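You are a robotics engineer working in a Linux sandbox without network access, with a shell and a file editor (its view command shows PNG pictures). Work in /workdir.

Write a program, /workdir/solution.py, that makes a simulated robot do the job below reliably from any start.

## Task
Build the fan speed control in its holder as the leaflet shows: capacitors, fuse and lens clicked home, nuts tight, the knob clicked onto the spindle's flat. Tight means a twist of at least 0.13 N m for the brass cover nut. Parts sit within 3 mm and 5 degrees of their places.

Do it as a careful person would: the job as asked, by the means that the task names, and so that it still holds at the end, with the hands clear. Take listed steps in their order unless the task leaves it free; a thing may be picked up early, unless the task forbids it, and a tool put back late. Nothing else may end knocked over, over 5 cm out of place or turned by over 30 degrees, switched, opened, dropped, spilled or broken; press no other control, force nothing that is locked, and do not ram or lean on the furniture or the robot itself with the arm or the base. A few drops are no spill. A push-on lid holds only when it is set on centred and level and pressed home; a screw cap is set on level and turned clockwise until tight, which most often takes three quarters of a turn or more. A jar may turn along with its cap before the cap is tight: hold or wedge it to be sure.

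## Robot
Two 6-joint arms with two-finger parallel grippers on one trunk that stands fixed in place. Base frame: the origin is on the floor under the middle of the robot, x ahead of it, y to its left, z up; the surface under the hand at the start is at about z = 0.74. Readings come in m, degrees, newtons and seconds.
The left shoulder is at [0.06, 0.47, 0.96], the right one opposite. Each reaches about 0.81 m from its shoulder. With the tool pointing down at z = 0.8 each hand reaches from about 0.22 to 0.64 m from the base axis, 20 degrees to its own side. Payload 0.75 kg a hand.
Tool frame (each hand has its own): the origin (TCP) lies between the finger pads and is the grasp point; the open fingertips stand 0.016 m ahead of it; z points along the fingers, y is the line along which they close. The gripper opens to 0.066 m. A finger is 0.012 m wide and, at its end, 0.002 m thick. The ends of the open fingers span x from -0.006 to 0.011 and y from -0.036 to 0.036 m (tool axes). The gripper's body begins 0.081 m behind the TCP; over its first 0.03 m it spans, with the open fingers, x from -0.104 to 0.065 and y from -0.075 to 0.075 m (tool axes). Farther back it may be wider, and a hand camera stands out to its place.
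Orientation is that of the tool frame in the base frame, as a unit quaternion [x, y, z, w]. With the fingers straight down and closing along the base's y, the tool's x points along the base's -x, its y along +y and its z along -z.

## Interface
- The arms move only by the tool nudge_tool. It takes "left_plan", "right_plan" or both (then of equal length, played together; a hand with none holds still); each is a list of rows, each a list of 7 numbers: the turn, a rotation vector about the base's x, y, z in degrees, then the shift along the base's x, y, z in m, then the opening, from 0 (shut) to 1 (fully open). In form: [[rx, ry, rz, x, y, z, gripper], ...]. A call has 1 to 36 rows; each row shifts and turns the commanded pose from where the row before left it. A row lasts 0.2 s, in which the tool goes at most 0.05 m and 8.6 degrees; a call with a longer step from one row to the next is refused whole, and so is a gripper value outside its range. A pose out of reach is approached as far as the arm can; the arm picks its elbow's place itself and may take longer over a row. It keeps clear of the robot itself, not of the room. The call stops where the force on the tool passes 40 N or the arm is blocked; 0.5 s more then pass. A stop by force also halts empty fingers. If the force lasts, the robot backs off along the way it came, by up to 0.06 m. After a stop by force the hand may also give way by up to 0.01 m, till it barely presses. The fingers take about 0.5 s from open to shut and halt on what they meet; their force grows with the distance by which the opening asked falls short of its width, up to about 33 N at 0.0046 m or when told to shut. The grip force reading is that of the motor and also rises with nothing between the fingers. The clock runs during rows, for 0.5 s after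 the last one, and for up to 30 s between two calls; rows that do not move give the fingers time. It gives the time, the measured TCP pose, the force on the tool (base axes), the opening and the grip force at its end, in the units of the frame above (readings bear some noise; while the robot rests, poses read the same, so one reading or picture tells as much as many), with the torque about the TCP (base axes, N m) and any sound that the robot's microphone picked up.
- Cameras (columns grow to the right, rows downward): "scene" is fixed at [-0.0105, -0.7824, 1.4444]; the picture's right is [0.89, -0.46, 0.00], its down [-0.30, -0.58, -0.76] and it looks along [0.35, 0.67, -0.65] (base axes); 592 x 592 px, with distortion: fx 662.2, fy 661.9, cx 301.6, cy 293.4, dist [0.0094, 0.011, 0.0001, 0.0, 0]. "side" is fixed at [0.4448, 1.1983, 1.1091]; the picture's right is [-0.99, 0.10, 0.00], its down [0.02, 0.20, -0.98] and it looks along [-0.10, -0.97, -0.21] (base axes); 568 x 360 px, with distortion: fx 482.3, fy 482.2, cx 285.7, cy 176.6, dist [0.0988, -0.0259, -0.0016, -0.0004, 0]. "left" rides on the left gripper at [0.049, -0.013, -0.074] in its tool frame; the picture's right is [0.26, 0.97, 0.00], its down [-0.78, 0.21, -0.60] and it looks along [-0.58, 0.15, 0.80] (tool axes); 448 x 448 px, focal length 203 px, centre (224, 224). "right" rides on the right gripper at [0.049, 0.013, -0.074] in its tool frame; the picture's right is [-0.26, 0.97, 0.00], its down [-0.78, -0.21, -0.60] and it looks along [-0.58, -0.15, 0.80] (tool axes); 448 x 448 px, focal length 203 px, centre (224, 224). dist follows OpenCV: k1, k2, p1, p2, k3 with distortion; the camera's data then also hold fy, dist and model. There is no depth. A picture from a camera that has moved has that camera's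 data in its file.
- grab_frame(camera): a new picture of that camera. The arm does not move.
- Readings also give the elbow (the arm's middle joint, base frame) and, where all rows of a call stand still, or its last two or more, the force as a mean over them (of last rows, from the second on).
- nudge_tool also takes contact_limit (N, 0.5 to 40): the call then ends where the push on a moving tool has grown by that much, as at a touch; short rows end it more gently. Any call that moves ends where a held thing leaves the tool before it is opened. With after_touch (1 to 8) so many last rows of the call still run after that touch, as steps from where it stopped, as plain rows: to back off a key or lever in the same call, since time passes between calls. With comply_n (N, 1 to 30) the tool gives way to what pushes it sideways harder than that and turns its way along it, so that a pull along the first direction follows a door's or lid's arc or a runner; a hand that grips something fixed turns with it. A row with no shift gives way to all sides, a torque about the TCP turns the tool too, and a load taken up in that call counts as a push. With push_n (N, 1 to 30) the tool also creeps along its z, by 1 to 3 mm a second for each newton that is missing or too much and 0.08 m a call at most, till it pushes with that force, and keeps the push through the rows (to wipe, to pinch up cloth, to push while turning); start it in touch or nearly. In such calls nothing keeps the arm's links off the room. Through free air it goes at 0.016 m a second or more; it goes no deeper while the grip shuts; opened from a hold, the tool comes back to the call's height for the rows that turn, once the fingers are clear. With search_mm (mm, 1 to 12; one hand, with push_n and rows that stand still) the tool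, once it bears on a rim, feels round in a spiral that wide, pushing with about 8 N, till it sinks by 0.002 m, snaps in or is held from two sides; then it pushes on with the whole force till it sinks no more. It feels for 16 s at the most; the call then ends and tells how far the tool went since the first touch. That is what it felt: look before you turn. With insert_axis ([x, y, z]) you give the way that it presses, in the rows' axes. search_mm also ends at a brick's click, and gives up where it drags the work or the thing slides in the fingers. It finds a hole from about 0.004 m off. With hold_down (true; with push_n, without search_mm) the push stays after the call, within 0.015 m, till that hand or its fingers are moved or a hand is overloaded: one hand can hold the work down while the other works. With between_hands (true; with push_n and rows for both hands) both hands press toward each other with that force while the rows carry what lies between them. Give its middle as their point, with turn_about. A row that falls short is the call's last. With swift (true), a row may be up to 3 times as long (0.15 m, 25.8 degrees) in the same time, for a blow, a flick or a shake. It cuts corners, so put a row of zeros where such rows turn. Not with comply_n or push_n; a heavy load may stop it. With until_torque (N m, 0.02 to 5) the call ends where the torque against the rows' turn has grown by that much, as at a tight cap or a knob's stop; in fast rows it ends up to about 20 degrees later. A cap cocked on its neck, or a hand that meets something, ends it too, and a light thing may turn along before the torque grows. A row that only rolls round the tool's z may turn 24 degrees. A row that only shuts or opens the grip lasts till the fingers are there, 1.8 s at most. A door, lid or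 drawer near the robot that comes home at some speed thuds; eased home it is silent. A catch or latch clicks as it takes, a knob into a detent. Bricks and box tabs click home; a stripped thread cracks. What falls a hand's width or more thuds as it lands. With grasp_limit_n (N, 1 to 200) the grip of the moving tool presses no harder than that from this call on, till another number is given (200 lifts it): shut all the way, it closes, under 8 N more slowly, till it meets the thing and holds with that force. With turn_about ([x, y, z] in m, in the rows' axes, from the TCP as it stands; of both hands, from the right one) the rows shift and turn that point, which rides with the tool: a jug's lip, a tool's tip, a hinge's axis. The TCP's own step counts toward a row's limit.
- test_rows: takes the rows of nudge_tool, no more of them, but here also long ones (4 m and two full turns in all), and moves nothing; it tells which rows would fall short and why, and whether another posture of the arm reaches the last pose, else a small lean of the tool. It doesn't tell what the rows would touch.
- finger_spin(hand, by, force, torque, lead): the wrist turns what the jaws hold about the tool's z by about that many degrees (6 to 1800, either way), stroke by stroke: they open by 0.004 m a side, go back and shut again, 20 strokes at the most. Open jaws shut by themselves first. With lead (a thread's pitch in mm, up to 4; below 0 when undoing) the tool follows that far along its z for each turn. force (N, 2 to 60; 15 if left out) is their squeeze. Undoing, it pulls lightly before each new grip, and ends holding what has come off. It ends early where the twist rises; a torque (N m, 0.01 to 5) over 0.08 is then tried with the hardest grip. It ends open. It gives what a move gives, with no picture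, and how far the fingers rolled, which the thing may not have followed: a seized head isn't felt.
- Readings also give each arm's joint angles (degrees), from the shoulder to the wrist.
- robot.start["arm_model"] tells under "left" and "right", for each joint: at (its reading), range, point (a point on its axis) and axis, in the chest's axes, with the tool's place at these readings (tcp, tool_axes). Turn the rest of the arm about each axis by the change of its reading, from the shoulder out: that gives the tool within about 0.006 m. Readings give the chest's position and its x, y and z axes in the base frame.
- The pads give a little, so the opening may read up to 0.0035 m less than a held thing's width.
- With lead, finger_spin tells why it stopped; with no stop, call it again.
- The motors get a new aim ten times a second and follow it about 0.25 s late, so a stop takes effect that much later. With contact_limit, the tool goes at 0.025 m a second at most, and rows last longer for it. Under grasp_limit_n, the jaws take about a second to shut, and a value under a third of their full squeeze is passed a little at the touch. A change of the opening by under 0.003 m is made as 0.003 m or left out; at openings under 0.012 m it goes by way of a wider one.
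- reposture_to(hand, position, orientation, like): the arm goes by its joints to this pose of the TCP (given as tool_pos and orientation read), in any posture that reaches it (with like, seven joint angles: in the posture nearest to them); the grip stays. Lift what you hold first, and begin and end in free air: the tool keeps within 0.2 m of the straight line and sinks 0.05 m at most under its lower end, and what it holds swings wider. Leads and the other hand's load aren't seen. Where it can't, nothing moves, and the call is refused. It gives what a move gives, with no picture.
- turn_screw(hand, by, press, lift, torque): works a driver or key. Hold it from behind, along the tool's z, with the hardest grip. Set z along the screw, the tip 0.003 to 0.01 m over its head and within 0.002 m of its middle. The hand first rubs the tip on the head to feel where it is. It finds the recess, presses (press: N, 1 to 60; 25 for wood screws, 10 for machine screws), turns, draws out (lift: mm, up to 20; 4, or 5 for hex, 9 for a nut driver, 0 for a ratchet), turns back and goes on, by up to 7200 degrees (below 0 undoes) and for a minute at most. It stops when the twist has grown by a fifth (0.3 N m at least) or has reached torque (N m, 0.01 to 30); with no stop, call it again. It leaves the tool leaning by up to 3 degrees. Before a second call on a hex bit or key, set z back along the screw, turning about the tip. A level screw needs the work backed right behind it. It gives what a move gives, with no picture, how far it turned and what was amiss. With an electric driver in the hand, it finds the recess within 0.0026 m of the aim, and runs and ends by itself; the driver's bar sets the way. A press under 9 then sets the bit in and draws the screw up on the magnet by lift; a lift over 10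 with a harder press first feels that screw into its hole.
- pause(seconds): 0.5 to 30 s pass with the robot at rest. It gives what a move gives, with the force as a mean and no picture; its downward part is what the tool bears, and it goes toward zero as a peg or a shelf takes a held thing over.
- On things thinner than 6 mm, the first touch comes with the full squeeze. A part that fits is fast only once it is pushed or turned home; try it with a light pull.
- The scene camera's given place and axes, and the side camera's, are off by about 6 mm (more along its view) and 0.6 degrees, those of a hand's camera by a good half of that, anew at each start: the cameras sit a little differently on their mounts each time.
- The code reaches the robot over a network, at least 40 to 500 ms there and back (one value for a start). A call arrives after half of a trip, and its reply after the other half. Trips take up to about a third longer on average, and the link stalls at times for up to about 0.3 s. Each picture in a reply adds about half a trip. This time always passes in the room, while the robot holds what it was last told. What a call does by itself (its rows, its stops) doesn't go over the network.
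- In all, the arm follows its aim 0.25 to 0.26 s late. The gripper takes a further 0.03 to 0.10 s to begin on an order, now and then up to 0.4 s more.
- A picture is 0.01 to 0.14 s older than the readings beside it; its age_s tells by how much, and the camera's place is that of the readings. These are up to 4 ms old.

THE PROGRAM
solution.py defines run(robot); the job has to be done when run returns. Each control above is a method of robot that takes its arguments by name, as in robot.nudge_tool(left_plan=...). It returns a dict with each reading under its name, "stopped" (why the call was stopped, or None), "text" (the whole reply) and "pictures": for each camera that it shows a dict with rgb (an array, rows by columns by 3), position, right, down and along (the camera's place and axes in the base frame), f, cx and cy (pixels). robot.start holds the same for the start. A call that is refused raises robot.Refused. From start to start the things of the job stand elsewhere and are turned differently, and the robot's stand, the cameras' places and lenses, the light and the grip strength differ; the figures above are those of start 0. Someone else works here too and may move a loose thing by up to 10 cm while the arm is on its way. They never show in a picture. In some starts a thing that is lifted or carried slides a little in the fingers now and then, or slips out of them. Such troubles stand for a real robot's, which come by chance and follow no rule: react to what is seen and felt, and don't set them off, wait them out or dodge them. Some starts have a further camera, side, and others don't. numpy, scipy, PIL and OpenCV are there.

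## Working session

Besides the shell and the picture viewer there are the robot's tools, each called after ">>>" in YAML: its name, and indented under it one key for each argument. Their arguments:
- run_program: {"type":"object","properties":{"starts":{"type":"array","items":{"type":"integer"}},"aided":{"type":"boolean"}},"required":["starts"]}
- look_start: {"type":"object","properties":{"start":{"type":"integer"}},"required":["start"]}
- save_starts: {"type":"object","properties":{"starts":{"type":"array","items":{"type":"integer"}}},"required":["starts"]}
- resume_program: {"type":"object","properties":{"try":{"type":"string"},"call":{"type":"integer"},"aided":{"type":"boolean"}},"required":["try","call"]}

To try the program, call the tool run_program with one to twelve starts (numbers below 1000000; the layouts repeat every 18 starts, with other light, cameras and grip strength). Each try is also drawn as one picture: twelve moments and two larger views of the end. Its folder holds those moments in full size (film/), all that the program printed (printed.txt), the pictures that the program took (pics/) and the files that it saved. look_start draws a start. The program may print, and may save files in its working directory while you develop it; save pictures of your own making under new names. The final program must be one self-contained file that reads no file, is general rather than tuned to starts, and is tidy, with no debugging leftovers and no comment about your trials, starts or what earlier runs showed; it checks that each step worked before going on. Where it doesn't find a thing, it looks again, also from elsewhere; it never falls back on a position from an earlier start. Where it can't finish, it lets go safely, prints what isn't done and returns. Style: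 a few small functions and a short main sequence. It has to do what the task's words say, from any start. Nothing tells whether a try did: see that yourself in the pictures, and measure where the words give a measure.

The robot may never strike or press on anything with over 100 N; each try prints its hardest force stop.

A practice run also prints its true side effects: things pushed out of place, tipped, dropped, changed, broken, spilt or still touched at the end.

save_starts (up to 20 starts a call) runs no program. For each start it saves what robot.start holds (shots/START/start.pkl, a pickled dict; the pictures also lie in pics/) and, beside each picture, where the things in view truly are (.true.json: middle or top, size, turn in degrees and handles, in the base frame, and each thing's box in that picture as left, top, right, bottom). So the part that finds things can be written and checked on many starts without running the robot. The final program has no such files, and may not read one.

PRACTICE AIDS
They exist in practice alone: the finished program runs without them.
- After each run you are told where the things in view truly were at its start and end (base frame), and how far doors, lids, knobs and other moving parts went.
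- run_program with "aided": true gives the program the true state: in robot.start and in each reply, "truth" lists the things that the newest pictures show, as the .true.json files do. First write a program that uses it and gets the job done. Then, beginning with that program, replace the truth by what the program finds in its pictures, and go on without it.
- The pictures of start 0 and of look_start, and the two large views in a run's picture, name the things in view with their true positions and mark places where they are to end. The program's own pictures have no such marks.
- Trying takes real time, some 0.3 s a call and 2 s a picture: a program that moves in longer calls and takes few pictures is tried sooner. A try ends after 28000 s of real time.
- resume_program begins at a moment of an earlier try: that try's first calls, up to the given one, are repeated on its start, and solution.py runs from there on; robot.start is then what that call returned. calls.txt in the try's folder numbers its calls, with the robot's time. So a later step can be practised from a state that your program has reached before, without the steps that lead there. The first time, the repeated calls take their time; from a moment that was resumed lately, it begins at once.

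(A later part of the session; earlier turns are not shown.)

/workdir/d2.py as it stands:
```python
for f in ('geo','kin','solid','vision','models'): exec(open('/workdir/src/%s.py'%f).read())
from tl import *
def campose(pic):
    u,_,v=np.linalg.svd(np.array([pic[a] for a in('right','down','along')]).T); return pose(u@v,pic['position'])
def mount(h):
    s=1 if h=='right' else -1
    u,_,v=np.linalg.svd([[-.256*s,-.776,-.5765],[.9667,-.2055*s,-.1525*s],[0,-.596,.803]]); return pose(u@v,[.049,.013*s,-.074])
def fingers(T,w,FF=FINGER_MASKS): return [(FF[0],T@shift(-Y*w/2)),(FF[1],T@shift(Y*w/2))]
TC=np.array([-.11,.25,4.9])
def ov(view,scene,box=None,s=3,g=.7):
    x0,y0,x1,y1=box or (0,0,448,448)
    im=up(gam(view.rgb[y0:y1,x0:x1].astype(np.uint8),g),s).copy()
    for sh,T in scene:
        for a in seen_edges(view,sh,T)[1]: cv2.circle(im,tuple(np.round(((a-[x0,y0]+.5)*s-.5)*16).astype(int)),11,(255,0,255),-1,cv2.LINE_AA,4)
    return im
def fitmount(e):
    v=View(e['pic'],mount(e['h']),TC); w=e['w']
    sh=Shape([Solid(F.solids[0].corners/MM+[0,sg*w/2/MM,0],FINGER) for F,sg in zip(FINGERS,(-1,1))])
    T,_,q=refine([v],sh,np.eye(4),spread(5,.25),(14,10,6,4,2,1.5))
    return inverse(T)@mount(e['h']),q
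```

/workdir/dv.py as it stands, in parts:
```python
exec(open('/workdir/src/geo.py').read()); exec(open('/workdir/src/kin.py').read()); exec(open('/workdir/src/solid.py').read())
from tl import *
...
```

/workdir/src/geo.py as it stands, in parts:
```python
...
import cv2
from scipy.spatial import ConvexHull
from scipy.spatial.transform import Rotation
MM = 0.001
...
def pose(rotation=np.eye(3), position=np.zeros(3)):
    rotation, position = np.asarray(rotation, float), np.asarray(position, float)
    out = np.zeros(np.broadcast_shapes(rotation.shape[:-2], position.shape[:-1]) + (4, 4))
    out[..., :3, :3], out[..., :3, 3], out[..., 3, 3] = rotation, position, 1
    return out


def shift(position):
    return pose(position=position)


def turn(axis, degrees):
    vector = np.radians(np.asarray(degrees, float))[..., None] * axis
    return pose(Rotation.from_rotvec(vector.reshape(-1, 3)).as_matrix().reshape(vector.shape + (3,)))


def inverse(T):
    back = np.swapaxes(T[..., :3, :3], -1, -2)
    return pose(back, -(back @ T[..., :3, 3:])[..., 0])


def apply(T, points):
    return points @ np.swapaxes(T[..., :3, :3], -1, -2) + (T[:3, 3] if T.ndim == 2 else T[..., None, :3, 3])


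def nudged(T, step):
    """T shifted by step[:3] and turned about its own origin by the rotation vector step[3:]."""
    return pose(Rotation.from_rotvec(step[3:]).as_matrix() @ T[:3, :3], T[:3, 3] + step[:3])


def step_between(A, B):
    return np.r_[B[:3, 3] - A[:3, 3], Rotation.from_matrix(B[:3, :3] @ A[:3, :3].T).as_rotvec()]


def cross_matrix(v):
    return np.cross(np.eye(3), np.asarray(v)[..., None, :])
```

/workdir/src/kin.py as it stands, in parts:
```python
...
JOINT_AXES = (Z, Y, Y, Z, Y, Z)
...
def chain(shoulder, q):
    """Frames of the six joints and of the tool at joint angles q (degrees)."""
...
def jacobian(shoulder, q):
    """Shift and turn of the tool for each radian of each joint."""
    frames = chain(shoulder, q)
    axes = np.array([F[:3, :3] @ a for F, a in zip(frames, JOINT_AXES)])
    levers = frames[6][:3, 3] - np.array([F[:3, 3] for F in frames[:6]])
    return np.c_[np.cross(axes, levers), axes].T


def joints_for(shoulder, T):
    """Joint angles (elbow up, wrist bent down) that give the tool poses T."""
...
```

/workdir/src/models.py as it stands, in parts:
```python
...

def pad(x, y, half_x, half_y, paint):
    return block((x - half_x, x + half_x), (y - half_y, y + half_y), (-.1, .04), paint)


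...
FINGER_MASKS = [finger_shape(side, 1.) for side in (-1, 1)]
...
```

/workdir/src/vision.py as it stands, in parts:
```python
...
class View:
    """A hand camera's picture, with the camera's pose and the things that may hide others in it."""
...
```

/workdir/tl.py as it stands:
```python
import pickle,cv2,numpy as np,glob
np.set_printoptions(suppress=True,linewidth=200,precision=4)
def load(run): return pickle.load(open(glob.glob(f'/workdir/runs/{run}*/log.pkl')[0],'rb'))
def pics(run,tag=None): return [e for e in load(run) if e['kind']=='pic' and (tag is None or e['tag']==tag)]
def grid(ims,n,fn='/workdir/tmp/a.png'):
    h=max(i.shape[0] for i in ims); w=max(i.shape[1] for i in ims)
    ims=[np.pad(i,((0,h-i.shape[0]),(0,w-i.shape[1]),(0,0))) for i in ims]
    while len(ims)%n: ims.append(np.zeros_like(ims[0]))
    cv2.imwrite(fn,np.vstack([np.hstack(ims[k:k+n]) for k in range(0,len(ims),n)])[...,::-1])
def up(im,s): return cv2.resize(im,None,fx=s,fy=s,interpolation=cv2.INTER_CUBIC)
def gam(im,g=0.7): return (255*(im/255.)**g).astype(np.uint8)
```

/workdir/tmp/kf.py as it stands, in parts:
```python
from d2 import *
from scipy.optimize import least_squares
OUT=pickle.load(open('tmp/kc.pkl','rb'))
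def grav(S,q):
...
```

View /workdir/tmp/a.png

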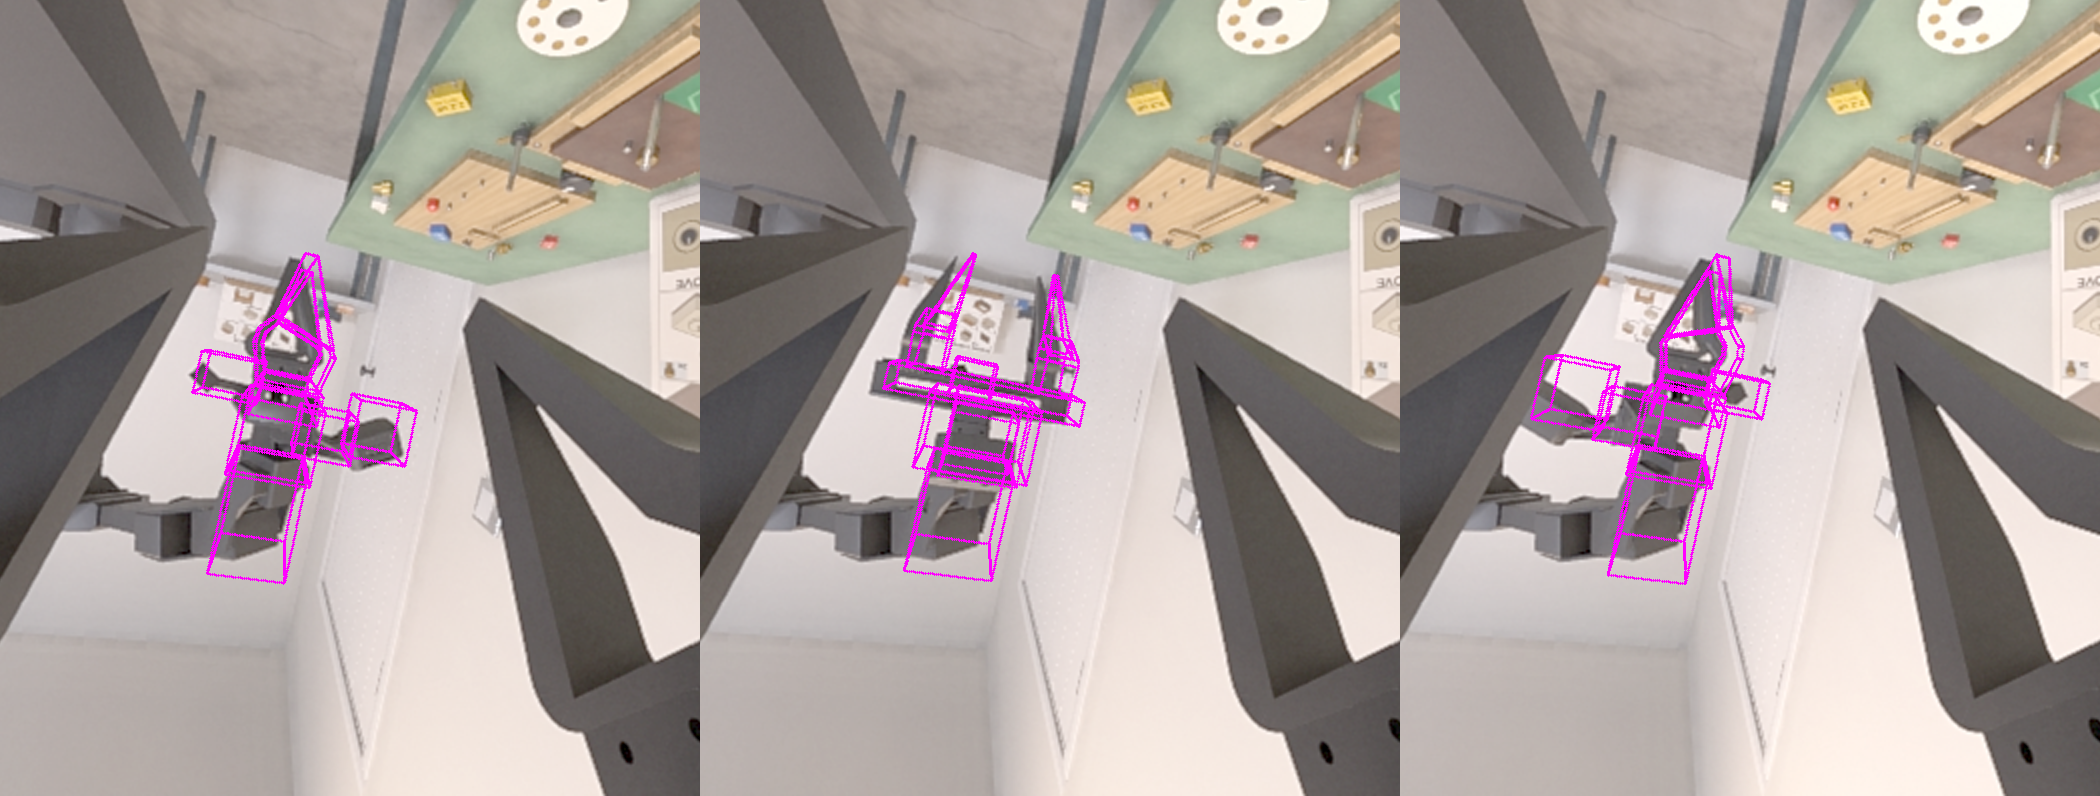

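```bash
cd /workdir && cat > tmp/k8.py <<'E'
from d2 import *
def grav(S,q):
    F=chain(S,q); 
    pts=[apply(F[1],np.array([[.02,0,.2]]))[0],apply(F[2],np.array([[0,0,.17]]))[0],apply(F[5],np.array([[-.01,0,.07]]))[0]]; ms=[.8,.75,.9]; first=[1,3,5]
    return np.array([sum((F[j][:3,:3]@JOINT_AXES[j])@np.cross(p-F[j][:3,3],[0,0,-9.81*m]) for p,m,f in zip(pts,ms,first) if f>=j) for j in range(6)])
rows=[]
for run in ('005_start0','005_start5','005_start9','005_start13','006_start0','006_start9','007'):
  for h in ('right','left'):
    S=np.array([.06,.47 if h=='left' else -.47,.96])
    L=[e for e in load(run) if e['kind']=='move' and e['h']==h]
    for a,e in zip(L,L[1:]):
        if not e['stopped'] and e['q'][2]>32: rows.append((run,h,e['q']-a['q'],e['qc']-e['q'],grav(S,e['q'])))
m,D,G=(np.array([r[k] for r in rows]) for k in (2,3,4))
for j in range(6):
    for sg in (1,-1):
        ok=(m[:,j]*sg>.35)&(np.abs(D[:,j])<4)
        A=np.c_[np.ones(ok.sum()),G[ok,j]]; c=np.linalg.lstsq(A,D[ok,j],rcond=None)[0]
        print(j,sg,ok.sum(),c.round(3),'sd',np.std(D[ok,j]-A@c).round(2),'G',np.percentile(G[ok,j],[5,50,95]).round(2), [round(float(np.median((D[:,j]-c[0]-c[1]*G[:,j])[ok&np.array([r[:2]==k for r in rows])])),2) for k in sorted(set(r[:2] for r in rows if r[0]!='007' and not(r[0][2]=='6' and r[1]=='left')))])
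E
./py tmp/k8.py 2>/dev/null; ./py - <<'E'
import pickle,numpy as np
for k in range(0,18,3):
    s=pickle.load(open(f'shots/{k}/start.pkl','rb')); print(k,s['left_tool_pos'],s['right_tool_pos'],s['left_orientation'],list(s['pictures']))
print(s['arm_model']['right']['range'],s['arm_model']['right']['at'],s['arm_model']['right']['point'],list(s))
E
```

```text
0 1 138 [0.191 0.   ] sd 0.29 G [0. 0. 0.] [0.01, 0.08, 0.02, -0.01, 0.02, -0.11, -0.0, -0.01, 0.1, 0.15]
0 -1 154 [-0.191  0.   ] sd 0.27 G [0. 0. 0.] [-0.09, -0.07, 0.05, 0.08, -0.03, -0.08, 0.1, 0.11, -0.22, -0.18]
1 1 148 [-0.056 -0.048] sd 0.32 G [ 4.54  9.39 10.35] [0.12, 0.04, 0.07, -0.05, -0.12, 0.04, -0.03, 0.07, -0.03, -0.14]
1 -1 160 [-0.228 -0.222] sd 0.27 G [ 3.39  8.43 10.12] [0.07, 0.01, 0.01, 0.11, -0.01, -0.06, -0.05, 0.04, -0.0, -0.11]
2 1 184 [ 0.687 -0.212] sd 0.49 G [3.25 3.81 4.14] [-0.17, 0.1, -0.14, -0.22, 0.19, 0.09, -0.03, 0.01, -0.04, -0.01]
2 -1 180 [-0.378 -0.193] sd 0.55 G [3.24 3.9  4.18] [-0.52, -0.02, -0.45, -0.18, 0.24, 0.07, -0.02, -0.07, -0.05, 0.15]
3 1 202 [ 0.15  -1.099] sd 0.42 G [-0.23 -0.05  0.4 ] [-0.03, 0.05, 0.03, -0.08, 0.04, 0.15, -0.13, -0.07, -0.1, 0.06]
3 -1 198 [-0.172 -0.797] sd 0.38 G [-0.11  0.09  0.4 ] [-0.03, 0.05, 0.11, 0.01, -0.0, -0.09, -0.16, -0.03, 0.1, 0.12]
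4 1 202 [ 0.151 -0.688] sd 0.35 G [-0.05  0.18  0.32] [0.15, 0.0, 0.05, 0.15, -0.3, -0.1, 0.05, 0.06, -0.05, -0.1]
4 -1 206 [-0.002 -1.006] sd 0.34 G [-0.05  0.22  0.38] [-0.13, -0.16, 0.05, 0.18, -0.12, -0.09, -0.06, -0.0, 0.21, -0.02]
5 1 214 [0.352 4.411] sd 0.45 G [-0.   -0.    0.02] [0.09, 0.1, -0.1, 0.13, -0.02, -0.08, 0.09, 0.16, -0.3, -0.13]
5 -1 231 [-0.321  1.426] sd 0.45 G [-0.01  0.    0.  ] [-0.02, -0.13, -0.02, -0.07, -0.12, -0.33, 0.1, 0.05, 0.13, 0.11]
0 [0.3281, 0.1321, 1.0014] [0.2694, -0.1054, 1.0753] [0.002, 1.0, 0.009, -0.007] ['scene', 'right', 'left', 'side']
3 [0.3475, 0.0624, 1.0271] [0.3449, -0.2361, 1.061] [0.002, 1.0, 0.009, -0.007] ['scene', 'right', 'left', 'side']
6 [0.3905, 0.1471, 0.9567] [0.4234, -0.3092, 1.0574] [0.001, 1.0, 0.008, -0.009] ['scene', 'right', 'left', 'side']
9 [0.3642, 0.204, 1.0063] [0.3273, -0.1321, 0.9892] [0.002, 1.0, 0.006, -0.008] ['scene', 'right', 'left', 'side']
12 [0.2761, 0.0865, 1.0494] [0.3689, -0.1948, 0.9858] [0.001, 1.0, 0.01, -0.005] ['scene', 'right', 'left', 'side']
15 [0.2842, 0.0559, 1.069] [0.3179, -0.1543, 1.0645] [0.002, 1.0, 0.011, -0.005] ['scene', 'right', 'left', 'side']
[[-175.0, 175.0], [-104.0, 70.0], [0.0, 0.0], [2.0, 178.0], [-175.0, 175.0], [-105.0, 126.0], [-175.0, 175.0]] [50.73, 10.34, 0.0, 75.91, 0.01, 94.96, 50.49] [[0.06, -0.47, -0.048], [0.06, -0.47, 0.0], [0.06, -0.47, 0.0], [0.1312, -0.383, 0.2844], [0.2575, -0.2285, 0.2975], [0.3207, -0.1512, 0.304], [0.3192, -0.1529, 0.1993]] ['stopped', 'text', 'clock', 'left_tool_pos', 'left_orientation', 'left_force', 'left_torque', 'left_gripper_width', 'left_grasp_force', 'left_joint angles', 'left_elbow', 'right_tool_pos', 'right_orientation', 'right_force', 'right_torque', 'right_gripper_width', 'right_grasp_force', 'right_joint angles',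 'right_elbow', 'chest position', 'chest axes', 'pictures', 'arm_model']
```

```bash
cd /workdir && cat >> src/kin.py <<'E'


def gravity_load(shoulder, q):
    """Torque (N m) of the arm's own weight on each joint."""
    frames, load = chain(shoulder, q), np.zeros(np.shape(q))
    for link, centre, mass in ((1, (.02, 0, .2), .8), (2, (0, 0, .17), .75), (5, (-.01, 0, .07), .9)):
        point = (frames[link] @ np.r_[centre, 1])[..., :3]
        for k in range(6 if link == 5 else link + 1):
            moment = np.cross(point - frames[k][..., :3, 3], -9.81 * mass * Z)
            load[..., k] += (moment * (frames[k][..., :3, :3] @ JOINT_AXES[k])).sum(-1)
    return load
E
cat > src/arm.py <<'E'


# ---------------------------------------------------------------- one arm: readings, calibration and moves

FULL_WIDTH = .0659
# Degrees by which a joint's command must lead it: against sag, and against friction in the way it moves.
SAG, SAG_PER_LOAD = np.array([0, -.14, 0, 0, .05, 0]), np.array([0, -.135, -.165, -.9, -.85, 0])
FRICTION, FRICTION_PER_LOAD = np.array([.26, .09, .05, .25, .2, .4]), np.array([0, .087, .12, 0, 0, 0])
COMPLIANCE = np.array([1., .25, .25, 3., 1.5, 3.])
# Likely size of each calibration term: joint offsets, shoulder shift, camera shift and camera turn.
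CALIBRATION_SPREAD = np.r_[1, 1, 1, 3.5, 3, 3, [8 * MM] * 3, [.6 * MM] * 3, [.004] * 3]


class Setback(Exception):
    """A step did not work."""


class Arm:
    def __init__(self, robot, side):
        self.robot, self.side, self.sign = robot, side, 1 if side == 'left' else -1
        self.shoulder = np.add(robot.start['arm_model'][side]['point'][1], robot.start['chest position'])
        self.calibration, self.sightings = np.zeros(15), []
        self.opening, self.load, self.table_colour = FULL_WIDTH, None, None
        self.ways, self.trim = np.ones(6), np.zeros((2, 6))
        self.read(robot.start)
        self.aim, self.anchored = self.q, False
        self.mount = inverse(self.reported) @ camera_pose(robot.start['pictures'][side])

    def read(self, reply):
        """Take in a reply; the joint angles are sharpened by the finer readings of the tool's pose."""
        get = lambda name: np.array(reply[f'{self.side}_{name}'], float)
        self.reported = pose(Rotation.from_quat(get('orientation')).as_matrix(), get('tool_pos'))
        q = get('joint angles')[[0, 1, 3, 4, 5, 6]] * [-self.sign, 1, 1, -self.sign, 1, -self.sign]
        weight = np.repeat([1 / (.06 * MM), 1 / .0008], 3)
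        slope = np.radians(jacobian(self.shoulder, q)) * weight[:, None]
        miss = step_between(chain(self.shoulder, q)[6], self.reported) * weight
        self.q = q + np.linalg.solve(slope.T @ slope + np.eye(6) / .04 ** 2, slope.T @ miss)
        self.width, self.force = float(get('gripper_width')), get('force')
        self.stopped, self.text = reply['stopped'], reply['text']

    def frames(self, q, calibration=None):
        terms = self.calibration if calibration is None else calibration
        return chain(self.shoulder + terms[6:9], q + terms[:6])

    @property
    def tool(self):
        return self.frames(self.q)[6]

    def camera(self, q, calibration=None):
        terms = self.calibration if calibration is None else calibration
        return self.frames(q, terms)[6] @ nudged(self.mount, terms[9:])

    def joints(self, T):
        return joints_for(self.shoulder + self.calibration[6:9], T) - self.calibration[:6]

    def recalibrate(self, camera, trust):
        """Add a true pose of the camera at the present joints, and fit the calibration to all so far."""
        self.sightings.append((self.q, camera, trust))
        q, cameras, trusts = (np.array(part) for part in zip(*self.sightings))
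        roots = np.swapaxes(np.linalg.cholesky(trusts), 1, 2)

        def misses(scaled):
            steps = step_between(self.camera(q, scaled * CALIBRATION_SPREAD), cameras)
            errors = (roots @ steps[..., None])[..., 0]
            return np.r_[(errors / (1 + (errors ** 2).sum(1, keepdims=True) / 25) ** .25).ravel(), scaled]

        self.calibration = least_squares(misses, self.calibration / CALIBRATION_SPREAD).x * CALIBRATION_SPREAD

    def look(self):
        picture = self.robot.grab_frame(camera=self.side)['pictures'][self.side]
        view = View(picture, self.camera(self.q), self.table_colour)
        self.table_colour, view.hiders = view.table_colour, fingers_at(self.tool, self.width, FINGER_MASKS)
        return view

    def lead(self, q, ways):
        """How far the command must lead the joints at q while they move in the given ways."""
        load = gravity_load(self.shoulder, q)
        trim = np.where(ways > 0, self.trim[0], self.trim[1])
        return SAG + SAG_PER_LOAD * load + ways * (FRICTION + FRICTION_PER_LOAD * np.abs(load)) + trim

    def command(self, aims, **options):
        """Send the joint commands as rows of tool steps."""
        for first in range(0, len(aims), 36):
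            batch = np.array([self.aim, *aims[first:first + 36]])
            poses = chain(self.shoulder, batch)[6]
            steps = step_between(poses[:-1], poses[1:])
            rows = np.c_[np.degrees(steps[:, 3:]), steps[:, :3], np.full(len(steps), self.opening / FULL_WIDTH)]
            self.read(self.robot.nudge_tool(**{f'{self.side}_plan': rows.tolist()}, **options))
            self.aim = batch[-1]
            if self.stopped:
                self.aim, self.anchored = self.q + self.lead(self.q, 0 * self.ways), False
                raise Setback(f'the {self.side} arm was stopped: {self.stopped}')

    def anchor(self):
        """In free air, tie the commanded pose to a known one."""
        T = chain(self.shoulder, self.aim)[6]
        self.read(self.robot.reposture_to(hand=self.side, position=T[:3, 3].tolist(),
                                          orientation=Rotation.from_matrix(T[:3, :3]).as_quat().tolist()))
        self.anchored = True

    def follow(self, path, speed=1., push=np.zeros(6), **options):
        """Pass through the joint angles of the path, slowing toward its end; push is added to the command."""
        points = np.array([self.q, *path])
        lengths = np.r_[0, np.cumsum(row_lengths(self.shoulder, points))] / speed
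        count = int(lengths[-1] * 1.3 + 2)
        shares = np.sin(np.linspace(0, np.pi / 2, count + 1)[1:] * .8) / np.sin(np.pi * .4)
        rows = np.array([np.interp(shares * lengths[-1], lengths + np.arange(len(points)) * 1e-9, joint)
                         for joint in points.T]).T
        rows[-1], ways, turning_point = points[-1], [], self.q
        for q in rows:
            moved = np.abs(q - turning_point) > .04
            self.ways = np.where(moved, np.sign(q - turning_point), self.ways)
            turning_point = np.where(moved, q, turning_point)
            ways.append(self.ways)
        aims = rows + self.lead(rows, np.array(ways)) + push
        self.command(cut_into_rows(self.shoulder, self.aim, aims), **options)

    def learn_lead(self, before):
        """After a slow move in free air, correct the lead of the joints that moved."""
        moved = (self.q - before) * self.ways > .1
        error = np.clip(self.aim - self.q - self.lead(self.q, self.ways), -.5, .5)
        self.trim += .6 * moved * error * [self.ways > 0, self.ways < 0]

    def line_to(self, T):
        """Joint angles along the straight way from here to the tool pose T."""
        start, step = self.tool, step_between(self.tool, T)
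        count = int(max(np.linalg.norm(step[:3]) / (8 * MM), np.linalg.norm(step[3:]) / .08)) + 1
        return self.joints(np.array([nudged(start, step * (k + 1) / count) for k in range(count)]))

    def glide(self, T, speed=.3):
        before = self.q
        self.follow(self.line_to(T), speed)
        self.learn_lead(before)

    def settle(self, T, point=np.zeros(3), within=(.7, .7, 1.), tries=6):
        """Bring a point of the tool to within so many mm of where the pose T has it."""
        for _ in range(tries):
            step = step_between(self.tool @ shift(point), T @ shift(point))
            if np.linalg.norm(step[:3] / within) < MM and np.linalg.norm(step[3:]) < .025:
                return True
            slope = np.radians(jacobian(self.shoulder, self.q + self.calibration[:6]))
            slope[:3] -= cross_matrix(self.tool[:3, :3] @ point) @ slope[3:]
            weight = np.r_[3 / MM / np.array(within), [1 / .012] * 3]
            slope, step, cost = slope * weight[:, None], step * weight, np.array([6., 6, 5, 1, 1, .5])
            for _ in range(2):
                move = np.linalg.solve(slope.T @ slope + np.diag(cost ** 2), slope.T @ step)
                cost = np.where((move * self.ways < 0) & (np.abs(move) < [.15, .15, .15, 0, 0, 0]), 100, cost)
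            before = self.q
            self.follow([self.q + move], .1)
            self.learn_lead(before)
        return False

    def grip(self, width, **options):
        self.opening = np.clip(width, 0, FULL_WIDTH)
        self.command([self.aim] * 3, **options)


def row_lengths(shoulder, points):
    """How many rows at full speed each step between the joint angles takes."""
    poses = chain(shoulder, points)[6]
    steps = step_between(poses[:-1], poses[1:])
    return np.max([np.linalg.norm(steps[:, :3], axis=1) / .04, np.linalg.norm(steps[:, 3:], axis=1) / .13,
                   np.abs(np.diff(points, axis=0)).max(1) / 9], axis=0)


def cut_into_rows(shoulder, start, aims):
    points = np.array([start, *aims])
    counts = (row_lengths(shoulder, points) / 1.05).astype(int) + 1
    return np.concatenate([np.linspace(a, b, n + 1)[1:] for a, b, n in zip(points, points[1:], counts)])


def camera_pose(picture):
    left, _, right = np.linalg.svd(np.transpose([picture[axis] for axis in ('right', 'down', 'along')]))
    return pose(left @ right, picture['position'])
E
python - <<'E'
s=open('/workdir/src/geo.py').read()
s=s.replace('''    return np.r_[B[:3, 3] - A[:3, 3], Rotation.from_matrix(B[:3, :3] @ A[:3, :3].T).as_rotvec()]
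''','''    between = B[..., :3, :3] @ np.swapaxes(A[..., :3, :3], -1, -2)
    vector = Rotation.from_matrix(between.reshape(-1, 3, 3)).as_rotvec().reshape(between.shape[:-1])
    return np.concatenate([B[..., :3, 3] - A[..., :3, 3], vector], -1)
''').replace("from scipy.spatial import ConvexHull","from scipy.optimize import least_squares\nfrom scipy.spatial import ConvexHull")
open('/workdir/src/geo.py','w').write(s)
s=open('/workdir/src/models.py').read()
s=s.replace('''def pad(x''','''def fingers_at(tool, width, shapes):
    return [(shape, tool @ shift(side * width / 2 * Y)) for shape, side in zip(shapes, (-1, 1))]


def pad(x''')
open('/workdir/src/models.py','w').write(s)
E
cat > tmp/v1.py <<'E'
from d2 import *
ims=[]
for k in (0,3,6,9,12,15):
    s=pickle.load(open(f'shots/{k}/start.pkl','rb'))
    ims+=[s['pictures'][h]['rgb'] for h in ('left','right')]
    for h in ('left','right'):
        T=pose(Rotation.from_quat(s[h+'_orientation']).as_matrix(),s[h+'_tool_pos']); print(step_between(mount(h),inverse(T)@campose(s['pictures'][h]))*[1e3,1e3,1e3,57,57,57],s['pictures'][h]['f'])
grid(ims,4)
E
./py tmp/v1.py
```

```text
[-0.6109  0.1492 -0.2711 -0.0765 -0.0105  0.0551] 203.0
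[-0.0717  0.2211  0.505  -0.1191 -0.0115  0.1223] 203.0
[-1.0136 -0.5491 -0.2893 -0.0704 -0.066  -0.0097] 203.0
[-0.5758  0.4071  0.6008  0.0616 -0.0964  0.0495] 203.0
[-0.0874  0.4934 -0.0402 -0.0268 -0.0811  0.0134] 203.0
[-0.4537 -0.6929  0.856   0.0646 -0.0918  0.0472] 203.0
[-0.6674 -0.6994 -0.0043 -0.1334 -0.0113 -0.0682] 203.0
[-0.4693  0.2634  0.3284 -0.1754 -0.     -0.0271] 203.0
[-0.7833  0.5901 -0.1835  0.0743 -0.0803 -0.0202] 203.0
[-0.1499 -0.491   0.5608 -0.0017 -0.168   0.0505] 203.0
[-0.3158 -0.2651  0.0758  0.0662 -0.0119 -0.0317] 203.0
[-1.0729  0.3136  0.6493  0.0921 -0.0136 -0.0012] 203.0
```

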